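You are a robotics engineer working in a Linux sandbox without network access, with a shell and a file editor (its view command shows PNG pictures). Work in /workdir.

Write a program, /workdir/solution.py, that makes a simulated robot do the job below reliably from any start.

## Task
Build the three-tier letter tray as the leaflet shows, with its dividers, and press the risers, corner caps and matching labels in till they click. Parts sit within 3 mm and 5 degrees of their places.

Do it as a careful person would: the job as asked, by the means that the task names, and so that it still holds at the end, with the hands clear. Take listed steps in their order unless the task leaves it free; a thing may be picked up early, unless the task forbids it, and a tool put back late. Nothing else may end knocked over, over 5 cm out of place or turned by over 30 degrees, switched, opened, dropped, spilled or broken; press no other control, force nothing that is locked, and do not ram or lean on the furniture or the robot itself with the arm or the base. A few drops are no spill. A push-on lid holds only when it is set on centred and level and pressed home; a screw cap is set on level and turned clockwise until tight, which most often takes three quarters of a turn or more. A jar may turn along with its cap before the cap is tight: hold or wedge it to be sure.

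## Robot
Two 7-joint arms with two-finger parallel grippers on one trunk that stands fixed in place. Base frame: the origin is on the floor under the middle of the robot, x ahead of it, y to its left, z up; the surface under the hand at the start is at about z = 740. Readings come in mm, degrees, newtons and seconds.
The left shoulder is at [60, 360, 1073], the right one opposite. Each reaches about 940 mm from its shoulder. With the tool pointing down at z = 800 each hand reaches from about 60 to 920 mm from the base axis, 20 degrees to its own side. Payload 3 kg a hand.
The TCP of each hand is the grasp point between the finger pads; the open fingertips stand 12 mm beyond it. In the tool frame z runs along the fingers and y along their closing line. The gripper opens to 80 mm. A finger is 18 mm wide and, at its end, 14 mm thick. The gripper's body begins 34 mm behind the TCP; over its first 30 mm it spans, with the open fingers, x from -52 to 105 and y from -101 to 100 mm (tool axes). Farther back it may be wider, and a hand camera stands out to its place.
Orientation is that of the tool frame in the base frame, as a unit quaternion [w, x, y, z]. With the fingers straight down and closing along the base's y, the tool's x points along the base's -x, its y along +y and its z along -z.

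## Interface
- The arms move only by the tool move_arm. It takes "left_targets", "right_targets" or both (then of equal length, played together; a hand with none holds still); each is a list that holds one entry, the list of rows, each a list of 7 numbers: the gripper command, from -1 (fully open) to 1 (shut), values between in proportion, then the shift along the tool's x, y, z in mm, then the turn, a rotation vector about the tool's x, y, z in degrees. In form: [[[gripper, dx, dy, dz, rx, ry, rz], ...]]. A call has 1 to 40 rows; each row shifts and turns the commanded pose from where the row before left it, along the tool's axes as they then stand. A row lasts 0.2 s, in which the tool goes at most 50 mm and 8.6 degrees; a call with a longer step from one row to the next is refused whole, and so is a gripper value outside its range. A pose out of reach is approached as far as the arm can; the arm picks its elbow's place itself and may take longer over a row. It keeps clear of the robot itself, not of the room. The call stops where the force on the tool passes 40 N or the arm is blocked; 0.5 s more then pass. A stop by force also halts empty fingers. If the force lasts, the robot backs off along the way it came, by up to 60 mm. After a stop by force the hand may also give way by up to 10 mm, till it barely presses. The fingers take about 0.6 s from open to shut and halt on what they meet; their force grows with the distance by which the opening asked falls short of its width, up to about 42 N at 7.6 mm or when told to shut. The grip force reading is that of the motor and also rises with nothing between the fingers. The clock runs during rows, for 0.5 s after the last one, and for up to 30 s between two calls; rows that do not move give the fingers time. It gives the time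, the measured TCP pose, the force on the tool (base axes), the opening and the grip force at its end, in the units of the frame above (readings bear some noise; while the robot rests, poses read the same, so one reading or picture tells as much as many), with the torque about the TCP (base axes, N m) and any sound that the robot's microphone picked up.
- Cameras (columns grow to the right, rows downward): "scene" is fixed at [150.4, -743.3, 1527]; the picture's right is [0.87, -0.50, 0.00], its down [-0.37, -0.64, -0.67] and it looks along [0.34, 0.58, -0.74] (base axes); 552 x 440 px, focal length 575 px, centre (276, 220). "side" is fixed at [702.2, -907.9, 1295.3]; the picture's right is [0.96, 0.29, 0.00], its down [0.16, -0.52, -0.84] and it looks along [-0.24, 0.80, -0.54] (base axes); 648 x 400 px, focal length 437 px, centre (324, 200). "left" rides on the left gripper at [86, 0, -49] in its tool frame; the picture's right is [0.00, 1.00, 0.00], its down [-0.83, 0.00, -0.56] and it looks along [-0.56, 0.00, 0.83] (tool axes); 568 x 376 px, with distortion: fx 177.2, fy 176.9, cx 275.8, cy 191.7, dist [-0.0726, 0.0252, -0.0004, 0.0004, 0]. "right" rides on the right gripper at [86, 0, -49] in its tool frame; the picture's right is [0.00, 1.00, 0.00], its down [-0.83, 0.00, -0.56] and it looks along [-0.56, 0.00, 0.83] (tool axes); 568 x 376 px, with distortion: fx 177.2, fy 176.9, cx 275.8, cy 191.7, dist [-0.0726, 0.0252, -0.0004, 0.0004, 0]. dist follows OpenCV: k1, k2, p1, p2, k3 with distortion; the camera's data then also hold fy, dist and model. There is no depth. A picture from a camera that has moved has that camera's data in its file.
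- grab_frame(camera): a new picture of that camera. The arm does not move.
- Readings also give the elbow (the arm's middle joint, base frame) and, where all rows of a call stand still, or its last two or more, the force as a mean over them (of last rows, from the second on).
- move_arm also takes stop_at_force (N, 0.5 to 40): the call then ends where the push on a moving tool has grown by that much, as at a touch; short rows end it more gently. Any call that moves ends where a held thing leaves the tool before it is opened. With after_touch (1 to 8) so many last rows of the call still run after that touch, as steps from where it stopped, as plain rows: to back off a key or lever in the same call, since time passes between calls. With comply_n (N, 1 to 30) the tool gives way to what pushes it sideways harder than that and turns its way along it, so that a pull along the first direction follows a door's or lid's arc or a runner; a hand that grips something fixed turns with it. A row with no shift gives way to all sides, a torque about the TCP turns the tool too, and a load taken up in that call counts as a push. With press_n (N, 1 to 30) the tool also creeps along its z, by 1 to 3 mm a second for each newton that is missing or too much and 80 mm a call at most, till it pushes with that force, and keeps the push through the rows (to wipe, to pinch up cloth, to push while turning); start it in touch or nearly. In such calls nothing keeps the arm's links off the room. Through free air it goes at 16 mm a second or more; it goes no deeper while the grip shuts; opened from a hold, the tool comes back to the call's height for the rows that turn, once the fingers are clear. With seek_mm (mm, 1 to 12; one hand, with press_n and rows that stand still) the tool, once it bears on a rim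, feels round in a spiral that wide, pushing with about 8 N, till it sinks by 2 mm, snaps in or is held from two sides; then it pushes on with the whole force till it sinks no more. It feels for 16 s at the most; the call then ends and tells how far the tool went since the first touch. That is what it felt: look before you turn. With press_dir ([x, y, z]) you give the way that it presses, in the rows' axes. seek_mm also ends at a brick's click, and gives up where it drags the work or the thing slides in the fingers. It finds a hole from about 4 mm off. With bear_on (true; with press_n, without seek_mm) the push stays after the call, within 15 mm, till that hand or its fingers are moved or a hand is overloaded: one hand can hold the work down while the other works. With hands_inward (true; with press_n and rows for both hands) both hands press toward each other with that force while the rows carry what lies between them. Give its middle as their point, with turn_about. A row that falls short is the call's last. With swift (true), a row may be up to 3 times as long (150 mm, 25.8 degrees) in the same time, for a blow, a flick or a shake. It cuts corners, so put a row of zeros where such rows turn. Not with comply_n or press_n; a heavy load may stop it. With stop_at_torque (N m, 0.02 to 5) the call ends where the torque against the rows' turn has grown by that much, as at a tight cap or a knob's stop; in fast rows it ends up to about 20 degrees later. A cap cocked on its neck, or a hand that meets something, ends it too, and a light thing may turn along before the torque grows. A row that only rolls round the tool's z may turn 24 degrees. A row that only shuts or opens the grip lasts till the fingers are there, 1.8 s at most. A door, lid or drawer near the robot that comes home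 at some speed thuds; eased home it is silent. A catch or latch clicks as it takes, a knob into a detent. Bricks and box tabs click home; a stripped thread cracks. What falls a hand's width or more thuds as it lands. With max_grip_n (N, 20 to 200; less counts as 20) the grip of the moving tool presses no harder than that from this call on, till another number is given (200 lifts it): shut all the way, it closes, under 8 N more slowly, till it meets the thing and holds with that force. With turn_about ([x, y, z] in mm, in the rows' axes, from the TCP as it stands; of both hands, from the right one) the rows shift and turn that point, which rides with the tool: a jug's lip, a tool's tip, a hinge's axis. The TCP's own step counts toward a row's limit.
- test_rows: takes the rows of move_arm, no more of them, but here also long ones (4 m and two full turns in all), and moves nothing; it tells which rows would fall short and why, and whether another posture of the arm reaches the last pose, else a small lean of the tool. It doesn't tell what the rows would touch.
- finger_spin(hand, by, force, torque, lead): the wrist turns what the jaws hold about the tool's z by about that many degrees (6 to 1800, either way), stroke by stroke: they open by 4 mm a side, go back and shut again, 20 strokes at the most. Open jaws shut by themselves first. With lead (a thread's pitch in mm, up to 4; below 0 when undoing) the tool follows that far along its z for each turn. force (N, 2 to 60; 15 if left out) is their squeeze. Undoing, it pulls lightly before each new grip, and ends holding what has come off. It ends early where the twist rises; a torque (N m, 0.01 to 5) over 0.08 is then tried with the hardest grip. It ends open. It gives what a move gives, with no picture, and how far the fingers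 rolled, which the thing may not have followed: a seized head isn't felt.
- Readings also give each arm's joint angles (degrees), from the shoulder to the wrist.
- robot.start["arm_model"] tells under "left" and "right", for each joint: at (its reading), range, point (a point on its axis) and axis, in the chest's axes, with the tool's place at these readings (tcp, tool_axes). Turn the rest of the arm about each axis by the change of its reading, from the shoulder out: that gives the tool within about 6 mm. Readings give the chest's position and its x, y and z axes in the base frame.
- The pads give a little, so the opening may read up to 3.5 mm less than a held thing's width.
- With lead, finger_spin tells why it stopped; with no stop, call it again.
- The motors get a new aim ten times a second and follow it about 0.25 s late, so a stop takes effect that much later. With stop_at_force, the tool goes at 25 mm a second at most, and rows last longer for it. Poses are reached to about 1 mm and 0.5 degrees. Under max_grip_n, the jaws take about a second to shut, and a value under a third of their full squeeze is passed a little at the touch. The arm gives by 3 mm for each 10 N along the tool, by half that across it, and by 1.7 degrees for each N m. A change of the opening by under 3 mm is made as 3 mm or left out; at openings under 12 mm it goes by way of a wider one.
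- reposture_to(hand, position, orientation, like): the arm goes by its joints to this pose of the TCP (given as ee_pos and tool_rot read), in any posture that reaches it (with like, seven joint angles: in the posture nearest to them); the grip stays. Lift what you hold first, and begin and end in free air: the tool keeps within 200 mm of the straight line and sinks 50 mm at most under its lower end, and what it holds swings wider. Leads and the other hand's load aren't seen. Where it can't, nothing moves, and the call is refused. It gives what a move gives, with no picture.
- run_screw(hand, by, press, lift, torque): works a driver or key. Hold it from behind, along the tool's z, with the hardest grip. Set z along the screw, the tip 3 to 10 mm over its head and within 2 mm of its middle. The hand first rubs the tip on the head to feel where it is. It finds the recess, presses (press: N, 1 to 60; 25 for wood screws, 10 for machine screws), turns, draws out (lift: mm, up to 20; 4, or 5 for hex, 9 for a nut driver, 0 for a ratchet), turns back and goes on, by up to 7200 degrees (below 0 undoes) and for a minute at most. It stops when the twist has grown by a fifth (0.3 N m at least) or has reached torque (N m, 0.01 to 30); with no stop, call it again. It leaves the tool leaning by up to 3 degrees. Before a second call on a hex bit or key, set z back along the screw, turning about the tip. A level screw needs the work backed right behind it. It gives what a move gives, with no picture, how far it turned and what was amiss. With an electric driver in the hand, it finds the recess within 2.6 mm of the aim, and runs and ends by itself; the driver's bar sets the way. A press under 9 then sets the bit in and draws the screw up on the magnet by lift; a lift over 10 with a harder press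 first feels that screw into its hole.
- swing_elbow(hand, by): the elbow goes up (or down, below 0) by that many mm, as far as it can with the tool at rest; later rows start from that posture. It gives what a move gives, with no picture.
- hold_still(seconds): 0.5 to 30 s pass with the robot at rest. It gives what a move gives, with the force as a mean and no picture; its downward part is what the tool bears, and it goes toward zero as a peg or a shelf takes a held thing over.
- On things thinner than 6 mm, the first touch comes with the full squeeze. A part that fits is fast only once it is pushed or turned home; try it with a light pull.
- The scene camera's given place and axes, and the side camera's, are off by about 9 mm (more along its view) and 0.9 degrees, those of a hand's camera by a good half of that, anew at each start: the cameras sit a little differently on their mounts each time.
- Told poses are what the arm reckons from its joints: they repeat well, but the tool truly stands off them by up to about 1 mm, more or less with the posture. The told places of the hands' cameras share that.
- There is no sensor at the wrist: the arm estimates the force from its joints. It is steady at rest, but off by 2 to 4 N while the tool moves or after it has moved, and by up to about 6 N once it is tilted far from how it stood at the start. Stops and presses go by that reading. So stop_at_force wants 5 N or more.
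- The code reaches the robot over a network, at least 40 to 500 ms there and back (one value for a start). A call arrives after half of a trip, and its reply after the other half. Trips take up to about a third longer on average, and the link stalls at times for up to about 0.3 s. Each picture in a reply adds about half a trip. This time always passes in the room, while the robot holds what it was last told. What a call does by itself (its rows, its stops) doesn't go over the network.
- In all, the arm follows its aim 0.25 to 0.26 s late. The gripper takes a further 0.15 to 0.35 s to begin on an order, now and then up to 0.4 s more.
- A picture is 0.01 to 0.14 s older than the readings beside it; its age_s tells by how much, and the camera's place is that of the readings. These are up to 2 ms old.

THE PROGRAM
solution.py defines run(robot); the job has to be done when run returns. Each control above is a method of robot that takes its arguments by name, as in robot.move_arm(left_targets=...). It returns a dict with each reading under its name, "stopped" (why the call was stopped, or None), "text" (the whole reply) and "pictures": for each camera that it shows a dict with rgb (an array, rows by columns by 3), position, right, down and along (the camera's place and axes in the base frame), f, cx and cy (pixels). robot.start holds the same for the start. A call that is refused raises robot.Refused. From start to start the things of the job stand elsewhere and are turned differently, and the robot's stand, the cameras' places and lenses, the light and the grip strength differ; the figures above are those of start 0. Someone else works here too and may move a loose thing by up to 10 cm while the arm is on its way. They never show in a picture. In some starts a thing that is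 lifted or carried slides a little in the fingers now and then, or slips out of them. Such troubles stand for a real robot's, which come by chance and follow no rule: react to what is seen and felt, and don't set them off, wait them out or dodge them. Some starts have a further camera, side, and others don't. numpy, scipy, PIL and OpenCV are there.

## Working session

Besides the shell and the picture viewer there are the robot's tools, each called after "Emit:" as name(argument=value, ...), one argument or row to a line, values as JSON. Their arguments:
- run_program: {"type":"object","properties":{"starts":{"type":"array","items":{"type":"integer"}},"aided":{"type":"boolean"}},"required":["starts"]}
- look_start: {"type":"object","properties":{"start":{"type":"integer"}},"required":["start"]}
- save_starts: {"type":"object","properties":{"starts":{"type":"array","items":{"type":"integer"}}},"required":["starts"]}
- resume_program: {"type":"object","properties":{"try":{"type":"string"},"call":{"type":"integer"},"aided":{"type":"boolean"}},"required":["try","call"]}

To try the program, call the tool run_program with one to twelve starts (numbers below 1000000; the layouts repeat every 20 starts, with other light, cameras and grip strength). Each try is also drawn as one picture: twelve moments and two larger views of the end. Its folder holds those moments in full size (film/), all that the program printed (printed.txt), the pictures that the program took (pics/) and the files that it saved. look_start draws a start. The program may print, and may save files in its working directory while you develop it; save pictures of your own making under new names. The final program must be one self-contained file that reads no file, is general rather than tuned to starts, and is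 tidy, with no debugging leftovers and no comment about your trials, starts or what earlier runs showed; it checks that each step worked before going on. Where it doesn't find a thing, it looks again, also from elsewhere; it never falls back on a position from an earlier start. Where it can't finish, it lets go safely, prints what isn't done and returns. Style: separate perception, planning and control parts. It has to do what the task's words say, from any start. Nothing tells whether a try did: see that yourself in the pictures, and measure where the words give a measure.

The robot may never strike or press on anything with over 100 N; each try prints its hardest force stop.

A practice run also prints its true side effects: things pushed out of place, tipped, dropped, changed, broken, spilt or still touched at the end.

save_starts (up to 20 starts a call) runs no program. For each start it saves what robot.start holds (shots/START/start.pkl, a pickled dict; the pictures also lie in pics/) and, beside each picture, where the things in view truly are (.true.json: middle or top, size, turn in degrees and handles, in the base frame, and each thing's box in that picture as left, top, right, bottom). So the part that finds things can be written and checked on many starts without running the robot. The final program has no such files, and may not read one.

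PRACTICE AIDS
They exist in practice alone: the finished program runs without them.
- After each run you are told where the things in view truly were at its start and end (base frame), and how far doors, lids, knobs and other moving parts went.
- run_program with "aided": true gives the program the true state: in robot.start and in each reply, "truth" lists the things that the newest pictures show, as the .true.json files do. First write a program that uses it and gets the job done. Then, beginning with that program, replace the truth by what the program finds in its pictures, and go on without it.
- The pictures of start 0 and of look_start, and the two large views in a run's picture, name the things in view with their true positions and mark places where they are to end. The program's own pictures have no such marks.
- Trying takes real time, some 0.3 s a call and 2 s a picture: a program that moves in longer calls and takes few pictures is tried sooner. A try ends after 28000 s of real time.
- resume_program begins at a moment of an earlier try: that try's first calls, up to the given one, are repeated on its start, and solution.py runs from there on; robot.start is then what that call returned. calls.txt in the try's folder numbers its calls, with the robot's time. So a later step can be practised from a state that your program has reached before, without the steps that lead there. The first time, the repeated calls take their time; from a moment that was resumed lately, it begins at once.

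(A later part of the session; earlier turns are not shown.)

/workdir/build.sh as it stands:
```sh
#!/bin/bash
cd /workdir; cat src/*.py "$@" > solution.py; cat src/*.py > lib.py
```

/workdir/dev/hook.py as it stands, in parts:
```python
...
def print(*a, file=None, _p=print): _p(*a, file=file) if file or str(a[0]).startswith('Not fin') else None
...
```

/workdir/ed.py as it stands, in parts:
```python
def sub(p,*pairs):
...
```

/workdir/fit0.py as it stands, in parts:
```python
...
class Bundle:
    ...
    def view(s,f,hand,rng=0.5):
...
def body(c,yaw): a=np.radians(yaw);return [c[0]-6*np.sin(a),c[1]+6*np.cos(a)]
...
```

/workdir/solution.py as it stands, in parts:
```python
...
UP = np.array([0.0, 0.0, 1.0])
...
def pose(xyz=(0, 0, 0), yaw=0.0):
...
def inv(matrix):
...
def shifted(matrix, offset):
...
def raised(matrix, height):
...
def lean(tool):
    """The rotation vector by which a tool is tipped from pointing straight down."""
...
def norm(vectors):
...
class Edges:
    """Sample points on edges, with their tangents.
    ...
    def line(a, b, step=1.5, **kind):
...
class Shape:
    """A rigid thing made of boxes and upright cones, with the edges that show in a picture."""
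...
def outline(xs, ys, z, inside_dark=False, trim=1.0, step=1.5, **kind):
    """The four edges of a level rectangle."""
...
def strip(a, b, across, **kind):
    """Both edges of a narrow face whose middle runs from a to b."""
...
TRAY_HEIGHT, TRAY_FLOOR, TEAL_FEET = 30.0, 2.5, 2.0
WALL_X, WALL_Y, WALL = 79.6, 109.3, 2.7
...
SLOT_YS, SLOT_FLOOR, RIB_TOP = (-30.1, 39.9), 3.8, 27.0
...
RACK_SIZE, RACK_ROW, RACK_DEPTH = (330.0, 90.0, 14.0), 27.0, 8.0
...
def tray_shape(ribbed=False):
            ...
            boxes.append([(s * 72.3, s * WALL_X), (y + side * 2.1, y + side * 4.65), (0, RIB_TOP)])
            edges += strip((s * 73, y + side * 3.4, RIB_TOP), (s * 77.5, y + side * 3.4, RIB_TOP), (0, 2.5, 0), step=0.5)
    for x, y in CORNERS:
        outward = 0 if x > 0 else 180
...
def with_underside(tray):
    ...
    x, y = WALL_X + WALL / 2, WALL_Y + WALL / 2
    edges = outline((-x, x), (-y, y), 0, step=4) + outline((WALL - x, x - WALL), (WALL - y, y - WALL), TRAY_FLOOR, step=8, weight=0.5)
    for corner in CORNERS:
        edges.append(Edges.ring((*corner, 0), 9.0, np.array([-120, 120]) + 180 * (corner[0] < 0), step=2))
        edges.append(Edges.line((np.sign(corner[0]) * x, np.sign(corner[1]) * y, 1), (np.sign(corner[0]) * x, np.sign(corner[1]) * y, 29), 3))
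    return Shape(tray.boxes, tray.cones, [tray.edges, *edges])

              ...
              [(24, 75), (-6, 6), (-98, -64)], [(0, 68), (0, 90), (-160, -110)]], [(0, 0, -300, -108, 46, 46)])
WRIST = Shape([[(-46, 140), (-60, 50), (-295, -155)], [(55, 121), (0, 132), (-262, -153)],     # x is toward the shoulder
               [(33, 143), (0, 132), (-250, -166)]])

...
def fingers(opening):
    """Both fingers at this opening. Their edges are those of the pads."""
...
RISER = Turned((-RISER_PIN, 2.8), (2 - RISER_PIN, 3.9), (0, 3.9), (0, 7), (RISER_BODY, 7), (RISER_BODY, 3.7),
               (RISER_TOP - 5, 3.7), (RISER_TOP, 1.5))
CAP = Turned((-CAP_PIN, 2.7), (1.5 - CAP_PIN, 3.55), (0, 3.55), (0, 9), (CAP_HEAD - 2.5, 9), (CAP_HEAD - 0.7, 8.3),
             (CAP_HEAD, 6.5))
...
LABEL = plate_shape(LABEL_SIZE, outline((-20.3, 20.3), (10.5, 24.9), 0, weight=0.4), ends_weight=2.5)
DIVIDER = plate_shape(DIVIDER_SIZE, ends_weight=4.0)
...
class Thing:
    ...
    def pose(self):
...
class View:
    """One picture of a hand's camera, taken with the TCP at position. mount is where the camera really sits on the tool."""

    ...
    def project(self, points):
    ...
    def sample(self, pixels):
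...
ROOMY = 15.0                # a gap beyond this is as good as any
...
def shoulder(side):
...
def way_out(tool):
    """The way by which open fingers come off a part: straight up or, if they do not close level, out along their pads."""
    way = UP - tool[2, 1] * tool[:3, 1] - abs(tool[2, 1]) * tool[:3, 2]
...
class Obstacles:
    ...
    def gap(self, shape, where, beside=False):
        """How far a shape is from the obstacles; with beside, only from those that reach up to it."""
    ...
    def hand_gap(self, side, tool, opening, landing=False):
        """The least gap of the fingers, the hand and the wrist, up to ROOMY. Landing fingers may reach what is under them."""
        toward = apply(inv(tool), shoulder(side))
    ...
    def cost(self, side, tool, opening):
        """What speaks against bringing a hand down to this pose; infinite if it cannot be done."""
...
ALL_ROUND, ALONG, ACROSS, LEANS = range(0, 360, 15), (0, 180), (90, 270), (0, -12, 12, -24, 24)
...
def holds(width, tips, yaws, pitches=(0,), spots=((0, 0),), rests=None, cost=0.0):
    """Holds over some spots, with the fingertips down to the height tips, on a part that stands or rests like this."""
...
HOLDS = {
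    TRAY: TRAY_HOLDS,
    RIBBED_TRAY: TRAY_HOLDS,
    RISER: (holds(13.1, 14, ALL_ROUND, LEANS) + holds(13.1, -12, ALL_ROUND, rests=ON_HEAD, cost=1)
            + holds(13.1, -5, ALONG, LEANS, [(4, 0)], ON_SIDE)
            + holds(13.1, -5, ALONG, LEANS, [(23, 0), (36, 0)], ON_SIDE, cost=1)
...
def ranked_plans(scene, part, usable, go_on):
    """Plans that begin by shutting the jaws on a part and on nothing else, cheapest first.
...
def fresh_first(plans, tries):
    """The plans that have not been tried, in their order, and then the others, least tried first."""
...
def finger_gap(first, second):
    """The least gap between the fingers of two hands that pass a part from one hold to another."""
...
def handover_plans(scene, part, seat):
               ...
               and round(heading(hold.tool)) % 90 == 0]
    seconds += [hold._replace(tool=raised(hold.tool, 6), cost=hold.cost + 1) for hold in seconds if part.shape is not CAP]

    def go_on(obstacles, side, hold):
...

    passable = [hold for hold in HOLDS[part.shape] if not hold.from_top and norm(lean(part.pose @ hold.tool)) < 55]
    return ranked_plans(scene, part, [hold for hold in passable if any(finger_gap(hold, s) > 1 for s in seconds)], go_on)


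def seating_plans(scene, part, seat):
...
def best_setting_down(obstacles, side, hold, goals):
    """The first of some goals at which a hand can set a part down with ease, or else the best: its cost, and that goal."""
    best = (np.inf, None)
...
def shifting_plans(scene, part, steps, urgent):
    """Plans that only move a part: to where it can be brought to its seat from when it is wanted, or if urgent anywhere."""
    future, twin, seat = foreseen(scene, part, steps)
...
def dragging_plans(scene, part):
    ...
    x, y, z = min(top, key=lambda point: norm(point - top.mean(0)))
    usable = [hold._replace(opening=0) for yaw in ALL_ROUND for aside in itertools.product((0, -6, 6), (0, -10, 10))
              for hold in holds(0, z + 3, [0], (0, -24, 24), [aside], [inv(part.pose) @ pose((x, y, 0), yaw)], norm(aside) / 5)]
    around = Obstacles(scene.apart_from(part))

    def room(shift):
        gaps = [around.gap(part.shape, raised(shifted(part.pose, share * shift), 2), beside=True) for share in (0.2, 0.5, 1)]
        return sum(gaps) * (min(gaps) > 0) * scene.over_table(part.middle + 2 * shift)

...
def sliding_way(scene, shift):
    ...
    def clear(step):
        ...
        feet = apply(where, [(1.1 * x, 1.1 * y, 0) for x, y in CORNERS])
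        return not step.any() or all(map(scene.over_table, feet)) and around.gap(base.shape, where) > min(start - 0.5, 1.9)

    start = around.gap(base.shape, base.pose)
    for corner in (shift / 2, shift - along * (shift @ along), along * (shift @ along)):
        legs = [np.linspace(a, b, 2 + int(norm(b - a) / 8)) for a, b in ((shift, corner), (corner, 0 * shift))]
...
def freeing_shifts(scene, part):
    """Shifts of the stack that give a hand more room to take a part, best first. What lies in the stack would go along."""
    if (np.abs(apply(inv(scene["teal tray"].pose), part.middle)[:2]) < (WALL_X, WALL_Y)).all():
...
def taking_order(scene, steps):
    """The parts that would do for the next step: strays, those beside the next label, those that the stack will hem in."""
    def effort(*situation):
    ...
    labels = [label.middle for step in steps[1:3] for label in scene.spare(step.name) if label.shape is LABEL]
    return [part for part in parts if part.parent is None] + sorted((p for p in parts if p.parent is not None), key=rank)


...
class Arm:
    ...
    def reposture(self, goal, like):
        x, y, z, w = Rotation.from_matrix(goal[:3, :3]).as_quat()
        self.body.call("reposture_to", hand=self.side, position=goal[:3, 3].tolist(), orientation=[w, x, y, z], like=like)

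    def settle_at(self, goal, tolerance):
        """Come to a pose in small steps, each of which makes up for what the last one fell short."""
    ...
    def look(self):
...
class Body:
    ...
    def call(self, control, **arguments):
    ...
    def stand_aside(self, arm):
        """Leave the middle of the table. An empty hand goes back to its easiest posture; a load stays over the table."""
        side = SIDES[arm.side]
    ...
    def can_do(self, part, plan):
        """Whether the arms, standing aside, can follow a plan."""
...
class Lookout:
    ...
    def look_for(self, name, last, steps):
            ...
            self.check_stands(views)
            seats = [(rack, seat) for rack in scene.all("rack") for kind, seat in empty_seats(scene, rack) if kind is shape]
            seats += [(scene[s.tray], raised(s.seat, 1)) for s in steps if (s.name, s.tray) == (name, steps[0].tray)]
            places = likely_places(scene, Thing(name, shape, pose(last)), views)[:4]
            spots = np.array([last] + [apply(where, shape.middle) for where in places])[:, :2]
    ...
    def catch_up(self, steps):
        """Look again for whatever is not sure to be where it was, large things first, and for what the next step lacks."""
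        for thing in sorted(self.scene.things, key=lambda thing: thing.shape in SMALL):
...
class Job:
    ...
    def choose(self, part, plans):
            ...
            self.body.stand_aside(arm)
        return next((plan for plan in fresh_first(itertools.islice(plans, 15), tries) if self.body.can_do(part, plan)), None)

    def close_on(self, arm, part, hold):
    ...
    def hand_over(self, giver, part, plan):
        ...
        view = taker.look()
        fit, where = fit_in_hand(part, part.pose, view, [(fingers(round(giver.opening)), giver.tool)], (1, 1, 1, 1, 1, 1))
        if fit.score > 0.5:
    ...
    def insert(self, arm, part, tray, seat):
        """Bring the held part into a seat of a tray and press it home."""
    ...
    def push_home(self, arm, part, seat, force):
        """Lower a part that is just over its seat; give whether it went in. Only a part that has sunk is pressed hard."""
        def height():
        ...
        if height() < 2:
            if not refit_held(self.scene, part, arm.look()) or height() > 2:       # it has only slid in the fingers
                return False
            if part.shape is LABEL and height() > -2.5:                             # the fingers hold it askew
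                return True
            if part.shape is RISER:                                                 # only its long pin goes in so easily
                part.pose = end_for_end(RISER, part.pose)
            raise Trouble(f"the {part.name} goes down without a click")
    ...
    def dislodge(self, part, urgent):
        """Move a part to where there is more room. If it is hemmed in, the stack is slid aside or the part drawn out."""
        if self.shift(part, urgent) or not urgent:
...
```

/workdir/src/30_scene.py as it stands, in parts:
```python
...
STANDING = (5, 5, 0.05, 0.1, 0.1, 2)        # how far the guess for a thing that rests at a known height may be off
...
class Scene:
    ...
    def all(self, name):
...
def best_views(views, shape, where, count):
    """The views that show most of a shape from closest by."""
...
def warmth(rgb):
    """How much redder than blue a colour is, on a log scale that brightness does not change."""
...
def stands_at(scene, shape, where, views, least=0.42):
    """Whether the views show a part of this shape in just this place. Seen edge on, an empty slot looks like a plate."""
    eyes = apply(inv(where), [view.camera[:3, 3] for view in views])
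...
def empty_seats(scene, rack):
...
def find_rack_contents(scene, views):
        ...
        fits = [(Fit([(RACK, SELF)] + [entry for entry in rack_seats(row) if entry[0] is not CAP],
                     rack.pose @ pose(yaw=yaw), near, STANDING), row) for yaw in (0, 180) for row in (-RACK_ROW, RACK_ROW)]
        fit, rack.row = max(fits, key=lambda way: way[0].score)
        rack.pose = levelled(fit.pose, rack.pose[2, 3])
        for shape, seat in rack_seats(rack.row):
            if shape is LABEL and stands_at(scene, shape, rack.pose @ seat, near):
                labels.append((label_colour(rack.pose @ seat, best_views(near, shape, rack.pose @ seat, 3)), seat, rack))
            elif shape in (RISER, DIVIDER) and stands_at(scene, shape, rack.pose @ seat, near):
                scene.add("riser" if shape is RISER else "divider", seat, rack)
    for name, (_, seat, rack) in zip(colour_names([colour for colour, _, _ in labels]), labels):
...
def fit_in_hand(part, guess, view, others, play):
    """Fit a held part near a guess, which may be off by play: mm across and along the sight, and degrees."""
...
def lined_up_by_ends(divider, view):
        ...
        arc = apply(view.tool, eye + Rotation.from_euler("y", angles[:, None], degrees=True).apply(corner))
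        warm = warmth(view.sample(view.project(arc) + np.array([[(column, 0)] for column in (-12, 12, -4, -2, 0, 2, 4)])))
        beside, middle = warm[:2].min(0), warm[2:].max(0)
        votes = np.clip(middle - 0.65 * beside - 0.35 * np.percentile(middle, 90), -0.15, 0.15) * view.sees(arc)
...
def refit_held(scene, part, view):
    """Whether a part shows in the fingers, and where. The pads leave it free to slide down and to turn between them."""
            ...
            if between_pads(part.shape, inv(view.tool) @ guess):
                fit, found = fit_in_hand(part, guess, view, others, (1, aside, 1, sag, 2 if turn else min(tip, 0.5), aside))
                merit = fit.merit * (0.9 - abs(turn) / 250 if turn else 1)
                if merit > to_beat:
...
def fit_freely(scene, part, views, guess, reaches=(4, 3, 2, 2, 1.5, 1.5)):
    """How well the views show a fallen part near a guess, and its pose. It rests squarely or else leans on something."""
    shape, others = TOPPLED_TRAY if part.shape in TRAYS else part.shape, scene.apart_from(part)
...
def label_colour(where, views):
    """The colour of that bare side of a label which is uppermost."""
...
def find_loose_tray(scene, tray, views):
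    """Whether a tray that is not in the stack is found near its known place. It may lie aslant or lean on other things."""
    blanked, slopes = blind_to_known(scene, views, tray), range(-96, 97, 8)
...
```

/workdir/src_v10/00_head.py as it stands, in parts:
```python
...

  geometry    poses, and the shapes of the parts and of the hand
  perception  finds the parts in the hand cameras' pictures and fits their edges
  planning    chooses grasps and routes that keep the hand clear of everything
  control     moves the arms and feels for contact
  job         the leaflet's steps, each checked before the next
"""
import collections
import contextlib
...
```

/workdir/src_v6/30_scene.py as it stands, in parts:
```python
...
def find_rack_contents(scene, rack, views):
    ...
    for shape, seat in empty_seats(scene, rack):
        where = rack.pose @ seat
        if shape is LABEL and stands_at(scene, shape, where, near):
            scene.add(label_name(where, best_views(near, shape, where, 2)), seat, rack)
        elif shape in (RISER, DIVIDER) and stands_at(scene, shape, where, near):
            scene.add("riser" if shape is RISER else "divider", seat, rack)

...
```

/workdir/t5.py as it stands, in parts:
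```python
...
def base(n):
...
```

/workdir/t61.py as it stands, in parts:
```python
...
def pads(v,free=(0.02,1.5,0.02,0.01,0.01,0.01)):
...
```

```bash
cd /workdir && cp solution.py /tmp/before.py && python3 - <<'E'
from ed import *
H='/workdir/src/00_head.py'
sub(H,("""  geometry    poses, and the shapes of the parts and of the hand
  perception  finds the parts in the hand cameras' pictures and fits their edges
  planning    chooses grasps and routes that keep the hand clear of everything
  control     moves the arms and feels for contact
  job         the leaflet's steps, each checked before the next
""","""  geometry       poses, and the shapes of the parts and of the hand
  perception     finds the parts in the hand cameras' pictures and fits their edges
  planning       chooses grasps and routes that keep the hand clear of everything
  control        moves the arms and feels for contact
  looking about  takes the cameras to where something has to be found or found again
  job            the leaflet's steps, each checked before the next
"""))
sub(G,("""            edges += strip((s * 73, y + side * 3.4, RIB_TOP), (s * 77.5, y + side * 3.4, RIB_TOP), (0, 2.5, 0), step=0.5)
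""","""            edges += strip(*((s * x, y + side * 3.4, RIB_TOP) for x in (73, 77.5)), (0, 2.5, 0), step=0.5)
"""),
("""    edges = outline((-x, x), (-y, y), 0, step=4) + outline((WALL - x, x - WALL), (WALL - y, y - WALL), TRAY_FLOOR, step=8, weight=0.5)
""","""    edges = outline((-x, x), (-y, y), 0, step=4)
    edges += outline((WALL - x, x - WALL), (WALL - y, y - WALL), TRAY_FLOOR, step=8, weight=0.5)
"""),
("""        edges.append(Edges.line((np.sign(corner[0]) * x, np.sign(corner[1]) * y, 1), (np.sign(corner[0]) * x, np.sign(corner[1]) * y, 29), 3))
""","""        edges.append(Edges.line(*((*np.sign(corner) * (x, y), z) for z in (1, TRAY_HEIGHT - 1)), 3))
"""),
("""WRIST = Shape([[(-46, 140), (-60, 50), (-295, -155)], [(55, 121), (0, 132), (-262, -153)],     # x is toward the shoulder
""","""# The wrist, in the tool's frame turned so that x is toward the shoulder.
WRIST = Shape([[(-46, 140), (-60, 50), (-295, -155)], [(55, 121), (0, 132), (-262, -153)],
"""))
sub(V,('''"""One picture of a hand's camera, taken with the TCP at position. mount is where the camera really sits on the tool."""''',
 '''"""One picture of a hand's camera, taken with the TCP at position. mount is where the camera sits on the tool."""'''))
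sub(S,("Whether the views show a part of this shape in just this place. Seen edge on, an empty slot looks like a plate.","Whether the views show such a part in just this place. Seen edge on, an empty slot looks like a plate."),
("""                     rack.pose @ pose(yaw=yaw), near, STANDING), row) for yaw in (0, 180) for row in (-RACK_ROW, RACK_ROW)]
""","""                     rack.pose @ pose(yaw=yaw), near, STANDING), row)
                for yaw in (0, 180) for row in (-RACK_ROW, RACK_ROW)]
"""),
("""            if shape is LABEL and stands_at(scene, shape, rack.pose @ seat, near):
                labels.append((label_colour(rack.pose @ seat, best_views(near, shape, rack.pose @ seat, 3)), seat, rack))
            elif shape in (RISER, DIVIDER) and stands_at(scene, shape, rack.pose @ seat, near):
""","""            where = rack.pose @ seat
            if shape is LABEL and stands_at(scene, shape, where, near):
                labels.append((label_colour(where, best_views(near, shape, where, 3)), seat, rack))
            elif shape in (RISER, DIVIDER) and stands_at(scene, shape, where, near):
"""),
("""        warm = warmth(view.sample(view.project(arc) + np.array([[(column, 0)] for column in (-12, 12, -4, -2, 0, 2, 4)])))
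""","""        columns = np.array([[(column, 0)] for column in (-12, 12, -4, -2, 0, 2, 4)])
        warm = warmth(view.sample(view.project(arc) + columns))
"""),
("""                fit, found = fit_in_hand(part, guess, view, others, (1, aside, 1, sag, 2 if turn else min(tip, 0.5), aside))
""","""                play = (1, aside, 1, sag, 2 if turn else min(tip, 0.5), aside)
                fit, found = fit_in_hand(part, guess, view, others, play)
"""),
("How well the views show a fallen part near a guess, and its pose. It rests squarely or else leans on something.","How well the views show a fallen part near a guess, and its pose. It rests squarely or leans on something."),
("Whether a tray that is not in the stack is found near its known place. It may lie aslant or lean on other things.","Whether a tray that is not in the stack is found near its known place. It may lean on other things."))
sub(P,("The way by which open fingers come off a part: straight up or, if they do not close level, out along their pads.","The way by which open fingers come off a part: straight up or, if they do not close level, along their pads."),
("The least gap of the fingers, the hand and the wrist, up to ROOMY. Landing fingers may reach what is under them.","The least gap of fingers, hand and wrist, up to ROOMY. Landing fingers may reach what is under them."),
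("""    seconds += [hold._replace(tool=raised(hold.tool, 6), cost=hold.cost + 1) for hold in seconds if part.shape is not CAP]
""","""    if part.shape is not CAP:
        seconds += [hold._replace(tool=raised(hold.tool, 6), cost=hold.cost + 1) for hold in seconds]
"""),
("""    passable = [hold for hold in HOLDS[part.shape] if not hold.from_top and norm(lean(part.pose @ hold.tool)) < 55]
    return ranked_plans(scene, part, [hold for hold in passable if any(finger_gap(hold, s) > 1 for s in seconds)], go_on)
""","""    passable = [hold for hold in HOLDS[part.shape] if not hold.from_top and norm(lean(part.pose @ hold.tool)) < 55
                and any(finger_gap(hold, second) > 1 for second in seconds)]
    return ranked_plans(scene, part, passable, go_on)
"""),
("The first of some goals at which a hand can set a part down with ease, or else the best: its cost, and that goal.","The first of some goals at which a hand can set a part down with ease, or else the best, with its cost."),
("Plans that only move a part: to where it can be brought to its seat from when it is wanted, or if urgent anywhere.","Plans that only move a part: to where it will be at hand when it is wanted, or if urgent anywhere."),
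("""    usable = [hold._replace(opening=0) for yaw in ALL_ROUND for aside in itertools.product((0, -6, 6), (0, -10, 10))
              for hold in holds(0, z + 3, [0], (0, -24, 24), [aside], [inv(part.pose) @ pose((x, y, 0), yaw)], norm(aside) / 5)]
""","""    frames = [inv(part.pose) @ pose((x, y, 0), yaw) for yaw in ALL_ROUND]
    usable = [hold._replace(opening=0) for frame in frames for aside in itertools.product((0, -6, 6), (0, -10, 10))
              for hold in holds(0, z + 3, [0], (0, -24, 24), [aside], [frame], norm(aside) / 5)]
"""),
("""        gaps = [around.gap(part.shape, raised(shifted(part.pose, share * shift), 2), beside=True) for share in (0.2, 0.5, 1)]
""","""        gaps = [around.gap(part.shape, shifted(part.pose, share * shift + 2 * UP), True) for share in (0.2, 0.5, 1)]
"""),
("""        return not step.any() or all(map(scene.over_table, feet)) and around.gap(base.shape, where) > min(start - 0.5, 1.9)

    start = around.gap(base.shape, base.pose)
""","""        return not step.any() or all(map(scene.over_table, feet)) and around.gap(base.shape, where) > least

    least = min(around.gap(base.shape, base.pose) - 0.5, 1.9)
"""),
("Shifts of the stack that give a hand more room to take a part, best first. What lies in the stack would go along.","Shifts of the stack that give a hand more room to take a part, best first. What lies in it would go along."),
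("The parts that would do for the next step: strays, those beside the next label, those that the stack will hem in.","The parts for the next step: first strays, those beside the next label, and those that the stack will hem in."),
("""    return [part for part in parts if part.parent is None] + sorted((p for p in parts if p.parent is not None), key=rank)
""","""    strays = [part for part in parts if part.parent is None]
    return strays + sorted((part for part in parts if part not in strays), key=rank)
"""))
sub(C,("""        self.body.call("reposture_to", hand=self.side, position=goal[:3, 3].tolist(), orientation=[w, x, y, z], like=like)
""","""        self.body.call("reposture_to", hand=self.side, position=goal[:3, 3].tolist(), orientation=[w, x, y, z],
                       like=like)
"""),
("Leave the middle of the table. An empty hand goes back to its easiest posture; a load stays over the table.","Leave the middle of the table. An empty hand goes to its easiest posture; a load stays over the table."))
sub(L,("""            seats = [(rack, seat) for rack in scene.all("rack") for kind, seat in empty_seats(scene, rack) if kind is shape]
""","""            seats = [(rack, seat) for rack in scene.all("rack")
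                     for kind, seat in empty_seats(scene, rack) if kind is shape]
"""),
("Look again for whatever is not sure to be where it was, large things first, and for what the next step lacks.","Look again for whatever may have moved, large things first, and for what the next step lacks."))
sub(J,("""        return next((plan for plan in fresh_first(itertools.islice(plans, 15), tries) if self.body.can_do(part, plan)), None)
""","""        candidates = fresh_first(itertools.islice(plans, 15), tries)
        return next((plan for plan in candidates if self.body.can_do(part, plan)), None)
"""),
("(fingers(round(giver.opening)), giver.tool)], (1, 1, 1, 1, 1, 1))","(fingers(round(giver.opening)), giver.tool)], np.ones(6))"),
("Lower a part that is just over its seat; give whether it went in. Only a part that has sunk is pressed hard.","Lower a part that is just over its seat; give whether it went in. Only one that has sunk is pressed hard."),
("""            if not refit_held(self.scene, part, arm.look()) or height() > 2:       # it has only slid in the fingers
                return False
            if part.shape is LABEL and height() > -2.5:                             # the fingers hold it askew
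                return True
            if part.shape is RISER:                                                 # only its long pin goes in so easily
""","""            if not refit_held(self.scene, part, arm.look()) or height() > 2:
                return False                                # it has only slid in the fingers
            if part.shape is LABEL and height() > -2.5:
                return True                                 # held askew, it clicks only once it is let go
            if part.shape is RISER:                         # only its long pin goes in so easily
"""),
("Move a part to where there is more room. If it is hemmed in, the stack is slid aside or the part drawn out.","Move a part to where there is more room. If it is hemmed in, slide the stack aside or draw the part out."))
E
./build.sh; awk 'length>120{print substr(FILENAME,5,2)":"FNR":"$0}' src/*.py; python3 - <<'E'
import sys; sys.path.insert(0,'/tmp'); import before, lib, numpy as np
for n in ('TRAY','RIBBED_TRAY','TOPPLED_TRAY'):
    a,b=getattr(before,n),getattr(lib,n); print(n,np.allclose(a.edges.point,b.edges.point),np.allclose(a.edges.weight,b.edges.weight))
E
grep -n "^# ====" solution.py; sed -n '/^class BrownPatch/,$p' src/30_scene.py | sed -n '28,400p'
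```

```text
TRAY True True
RIBBED_TRAY True True
TOPPLED_TRAY True True
38:# ======================================================================== geometry
460:# ====================================================================== perception
1397:# ======================================================================== planning
1880:# ========================================================================= control
2046:# ====================================================================== looking about
2236:# ============================================================================= job
        drawn = (drawn > 0) & self.valid
        return np.count_nonzero(drawn & self.brown), np.count_nonzero(drawn | self.brown)


def fit_cap(scene, cap, views):
    """How well the views show a stray cap near its known place, by its colour and its edges, and how it rests.

    If it is sure how the cap rests, it can only have rolled, and most likely it has not.
    """
    near, others = np.r_[cap.middle[:2], scene.floor_under(cap.middle) + 10], scene.apart_from(cap)
    patches = [BrownPatch(view, near, others) for view in views]
    seen = [p.view.on_level(p.corner + np.argwhere(p.brown)[:, ::-1] / p.ZOOM, near[2]) for p in patches]
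    middle = np.median(np.vstack(seen + [near[None]]), axis=0)[:2]

    def placed(values, rest):
        return shifted(pose(yaw=6 * values[2]) @ rest, (*values[:2], 0))

    def misfit(values, rest):
        both, either = np.sum([patch.overlap(placed(values, rest)) for patch in patches], axis=0)
        return 1 - both / max(either, 500)

    def refined(start, rest):
        rolls = 10 < tilt_of(rest) < 170
        found = minimize(misfit, start, (rest,), "Nelder-Mead", options=dict(
            initial_simplex=start + np.r_[np.zeros((1, 3)), 2 * np.eye(3)], xatol=0.1, fatol=0.002))
        where = placed(found.x * (1, 1, rolls), rest)
        frame = pose(apply(where, CAP.middle))
        fit = Fit([(CAP, inv(frame) @ where)], frame, views, (1, 1, 0.1, 0.1, 0.1, 8 if rolls else 0.1), FINE, others)
        return (1 - found.fun + fit.score) / 2, fit.pose @ inv(frame) @ where

    results = []
    if cap.sure:
        merit, where = refined(np.r_[cap.middle[:2], 0], shifted(cap.pose, (*-cap.middle[:2], 0)))
        results.append((merit + 0.1, where))
    for tilt in CAP_RESTS:
        if not cap.sure or abs(tilt - tilt_of(cap.pose)) < 10:
            rest = resting(CAP, pitched(tilt), (-3 * np.sin(np.radians(tilt)), 0), scene.floor_under(middle))
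            starts = [np.r_[middle, turn / 6] for turn in (range(0, 360, 20) if tilt % 180 else [0])]
            results += [refined(start, rest) for start in sorted(starts, key=lambda values: misfit(values, rest))[:5]]
    return best_of(results)


def find_caps(scene, views):
    """Add the caps: those in the racks' holes, and strays that want a closer look."""
    for spot in brown_spots(scene, views, (*TABLE_MIDDLE, TABLE_Z + 19), (280, 560), 4):
        holes = [(seat, rack) for rack in scene.all("rack") for shape, seat in empty_seats(scene, rack)
                 if shape is CAP and norm((rack.pose @ seat)[:2, 3] - spot[:2]) < 7]
        scene.add("cap", *(holes[0] if holes else [pose((*spot[:2], TABLE_Z + CAP_PIN))])).sure = bool(holes)


def blind_to_known(scene, views, *but):
    """The views with all that is known left out of them, down to the empty holes and slots of the racks."""
    seats = [(HOLE, rack.pose @ seat) if shape in (RISER, CAP) else (shape, rack.pose @ at_height(seat, -shape.high[2]))
             for rack in scene.all("rack") for shape, seat in empty_seats(scene, rack)]
    return [view.without(scene.apart_from(*but) + seats) for view in views]


def fallen_turns(shape, cell):
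    """How a fallen riser, label or divider may be turned: on a face, or on an edge and against something."""
    def angles(first, last, lever):
        return np.linspace(first, last, 1 + int(np.ceil(np.radians(last - first) * lever / (1.6 * cell))))

    if shape is RISER:
        tilts, lever = [pitched(angle) for angle in angles(0, 180, 25)], 25
    else:
        lever, flat = shape.high[0], twist([0, 0, 0, 90, 0, 0])
        tilts = [twist([0, 0, 0, angle, 0, 0]) for angle in angles(0, 90, shape.middle[2])]
        tilts += [pitched(angle) @ flat for angle in angles(0, 90 if shape is LABEL else 30, lever)[1:]]
    return [pose(yaw=yaw) @ tilt for tilt in tilts for yaw in angles(0, 360, lever)[1:]]


def squared(shape, where):
    """A pose turned the shortest way till the shape would rest on a face, on an end or on its round side."""
    axis = where[:3, np.abs(where[2, :3]).argmax()]
    if shape is RISER and abs(where[2, 2]) < 0.7:
        axis = UP - where[2, 2] * where[:3, 2]
    return nudged(where, [0, 0, 0, *Rotation.align_vectors([UP], [axis * np.sign(axis[2])])[0].as_rotvec(degrees=True)])


def fit_freely(scene, part, views, guess, reaches=(4, 3, 2, 2, 1.5, 1.5)):
    """How well the views show a fallen part near a guess, and its pose. It rests squarely or leans on something."""
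    shape, others = TOPPLED_TRAY if part.shape in TRAYS else part.shape, scene.apart_from(part)

    def fitted(where, spread, leans):
        frame = pose(apply(where, shape.middle))
        fit = Fit([(shape, inv(frame) @ where)], frame, views, spread, reaches, others)
        where = fit.pose @ inv(frame) @ where
        whole = sum(Match(view, own_edges(view, shape, where), 1.5).share.sum() for view in views)
        gap = min(other.distance(apply(inv(place) @ where, shape.skin)) for other, place in others)
        odd = min(gap, lowest(shape, where) - TABLE_Z) < -3.5 or leans and gap > 4
        merit = (1.3 * fit.score - 0.3) * np.sqrt(fit.support / max(fit.score, 0.01) / whole)
        return merit * scene.over_table(frame[:3, 3]) * (0.6 if odd else 0.85 if leans else 1), where

    results = [fitted(guess, (4, 4, 3, 6, 6, 6), True)]
    for start in (guess, results[0][1]):
        middle, square = apply(start, shape.middle), squared(shape, start)
        floor = scene.floor_under(middle, part)
        if norm(difference(square, start)) < 15:
            merit, where = fitted(resting(shape, square, middle[:2], floor), (3, 3, 0.5, 0.1, 0.1, 5), False)
            results.append((merit, raised(where, floor - lowest(shape, where))))
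    return best_of(results)


def best_of(results):
    return max(results, key=lambda result: result[0])


def fit_fallen(scene, part, views):
    """How well close views show a stray riser, label or divider near its known place, and its pose."""
    shape, blanked = part.shape, blind_to_known(scene, views, part)
    floor, cell = scene.floor_under(part.middle), 3.0 if shape is DIVIDER else 2.0
    heights = (TABLE_Z, TABLE_Z + 14) if floor < TABLE_Z + 20 else (floor, floor + 4)
    guesses = tumble(shape, fallen_turns(shape, cell), blanked, part.middle, 30, heights, cell, 6)
    merit, where = best_of(fit_freely(scene, part, blanked, guess) for guess in guesses)
    ways = [fit_freely(scene, part, blanked, way) for way in (where, end_for_end(shape, where))]
    if shape is LABEL:
        merit, where = max(ways, key=lambda way: way[0] * lettering(way[1], views))
        return merit * (colour_names([label_colour(where, views)])[0] in part.name), where
    likely = UP if shape is DIVIDER else 0.1 * part.handled * part.pose[:3, 2]
    merit, where = max(ways, key=lambda way: way[0] + way[1][:3, 2] @ likely)
    return merit, where @ pose(yaw=np.degrees(np.arctan2(-where[2, 1], -where[2, 0])) * (shape is RISER))


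def lettering(where, views):
    """How much a label's brightness varies along the line where its lettering is if it is this way up."""
    total = 0
    for view in views:
        face = LABEL_SIZE[1] / 2 * np.sign(apply(inv(where), view.camera[:3, 3])[1])
        lines = apply(where, [[(x, face, z) for x in np.arange(-16, 16.1, 0.7)] for z in (16, 18, 20)])
        total += np.log(np.maximum(view.sample(view.project(lines)).sum(2), 1)).std(1).mean()
    return total


def label_colour(where, views):
    """The colour of that bare side of a label which is uppermost."""
    _, y, z = where[2, :3]
    bare = (0, LABEL_SIZE[2] * (z > 0)) if abs(z) > abs(y) else (LABEL_SIZE[1] / 2 * np.sign(y), 5)
    return colour_at(views, apply(where, [(x, *bare) for x in range(-20, 21, 5)]))


def find_loose_tray(scene, tray, views):
    """Whether a tray that is not in the stack is found near its known place. It may lean on other things."""
    blanked, slopes = blind_to_known(scene, views, tray), range(-96, 97, 8)
    turns = [twist([0, 0, 0, x, y, 0]) @ pose(yaw=yaw_of(tray.pose) + yaw)
             for x, y, yaw in itertools.product(slopes, slopes, range(-42, 43, 7)) if np.hypot(x, y) < 100]
    guesses = []
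    for rough in tumble(TOPPLED_TRAY, turns, blanked, tray.middle, 140, (TABLE_Z, TABLE_Z + 100), 8.0, 4):
        turns = [nudged(rough, [0, 0, 0, *turn]) for turn in itertools.product((-6, -3, 0, 3, 6), repeat=3)]
        guesses += tumble(TOPPLED_TRAY, turns, blanked, apply(rough, tray.shape.middle), 15,
                          lowest(tray.shape, rough) + np.array([-20, 20]), 3.0, 1)
    last, tray.pose = tray.pose, levelled(tray.pose, TABLE_Z)
    if find_moved(scene, tray, views):
        guesses.append(tray.pose)
    _, where = best_of(fit_freely(scene, tray, blanked, guess, COARSE) for guess in guesses)
    merit, where = fit_freely(scene, tray, blanked, where)
    tray.pose = where if merit > 0.3 else last
    return merit > 0.3


def sits_level(scene, tray, view):
    """Whether a tray has come down on all four of its risers."""
    fit = Fit([(tray.shape, SELF)], tray.pose, [view], (2, 2, 4, 3, 3, 1), COARSE, scene.apart_from(tray))
    corners = [(*corner, TRAY_HEIGHT) for corner in CORNERS]
    return fit.score > 0.5 and (apply(fit.pose, corners) - apply(tray.pose, corners))[:, 2].max() < 4


def likely_places(scene, part, views):
    """Poses near which the views suggest that a lost part lies, likeliest first. Most do not go far."""
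    stands = [t for t in scene.all("rack") + scene.all("tray") if scene.floor_under(t.middle) > TABLE_Z + 8]
    areas = {round(scene.floor_under(t.middle)): (t.middle[:2] if t.shape in TRAYS else TABLE_MIDDLE,
                                                  130 if t.shape in TRAYS else (250, 300)) for t in stands}
    areas[TABLE_Z + 2] = (TABLE_MIDDLE, (280, 580))
    if part.shape is CAP:
        return [pose(spot) for floor, (middle, reach) in sorted(areas.items(), reverse=True)
                for spot in brown_spots(scene, views, (*middle, floor + 15), reach, 8)
                if abs(scene.floor_under(spot) - floor) < 5]
    blanked, found = blind_to_known(scene, views, part), []
    for floor, (middle, reach) in areas.items():
        for guess in tumble(part.shape, fallen_turns(part.shape, 4.0), blanked, middle, reach, (floor, floor), 4.0, 12):
            near = best_views(blanked, part.shape, guess, 3)
            if near and abs(scene.floor_under(apply(guess, part.shape.middle)) - floor) < 15:
                found.append(fit_freely(scene, part, near, guess, FINE))
    found.sort(key=lambda result: -result[0] - 0.15 * (norm((result[1] - part.pose)[:2, 3]) < 90))
    middles = [apply(where, part.shape.middle) for _, where in found]
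    return [where for i, (_, where) in enumerate(found) if all(norm(middles[i] - m) > 35 for m in middles[:i])]


def bare_spots(scene, views):
    """Places on the table where the views show nothing but known things."""
    xs, ys = np.arange(310.0, 641, 5), np.arange(-520.0, 521, 5)
    busy = np.max([view.edge_grid(xs, ys, TABLE_Z).max(0) for view in blind_to_known(scene, views)], axis=0)
    busy = cv2.blur((busy > 128).astype(np.float32), (15, 15))
    return [np.array([xs[i], ys[j]]) for i in range(6, len(xs) - 6, 4) for j in range(6, len(ys) - 6, 4)
            if busy[i, j] < 0.15]
```

```bash
cd /workdir && ./build.sh && cp -r src src_v11 && cp solution.py solution_v11.py && grep -c "truth\|pickle\|open(" solution.py
```

```text
0
```

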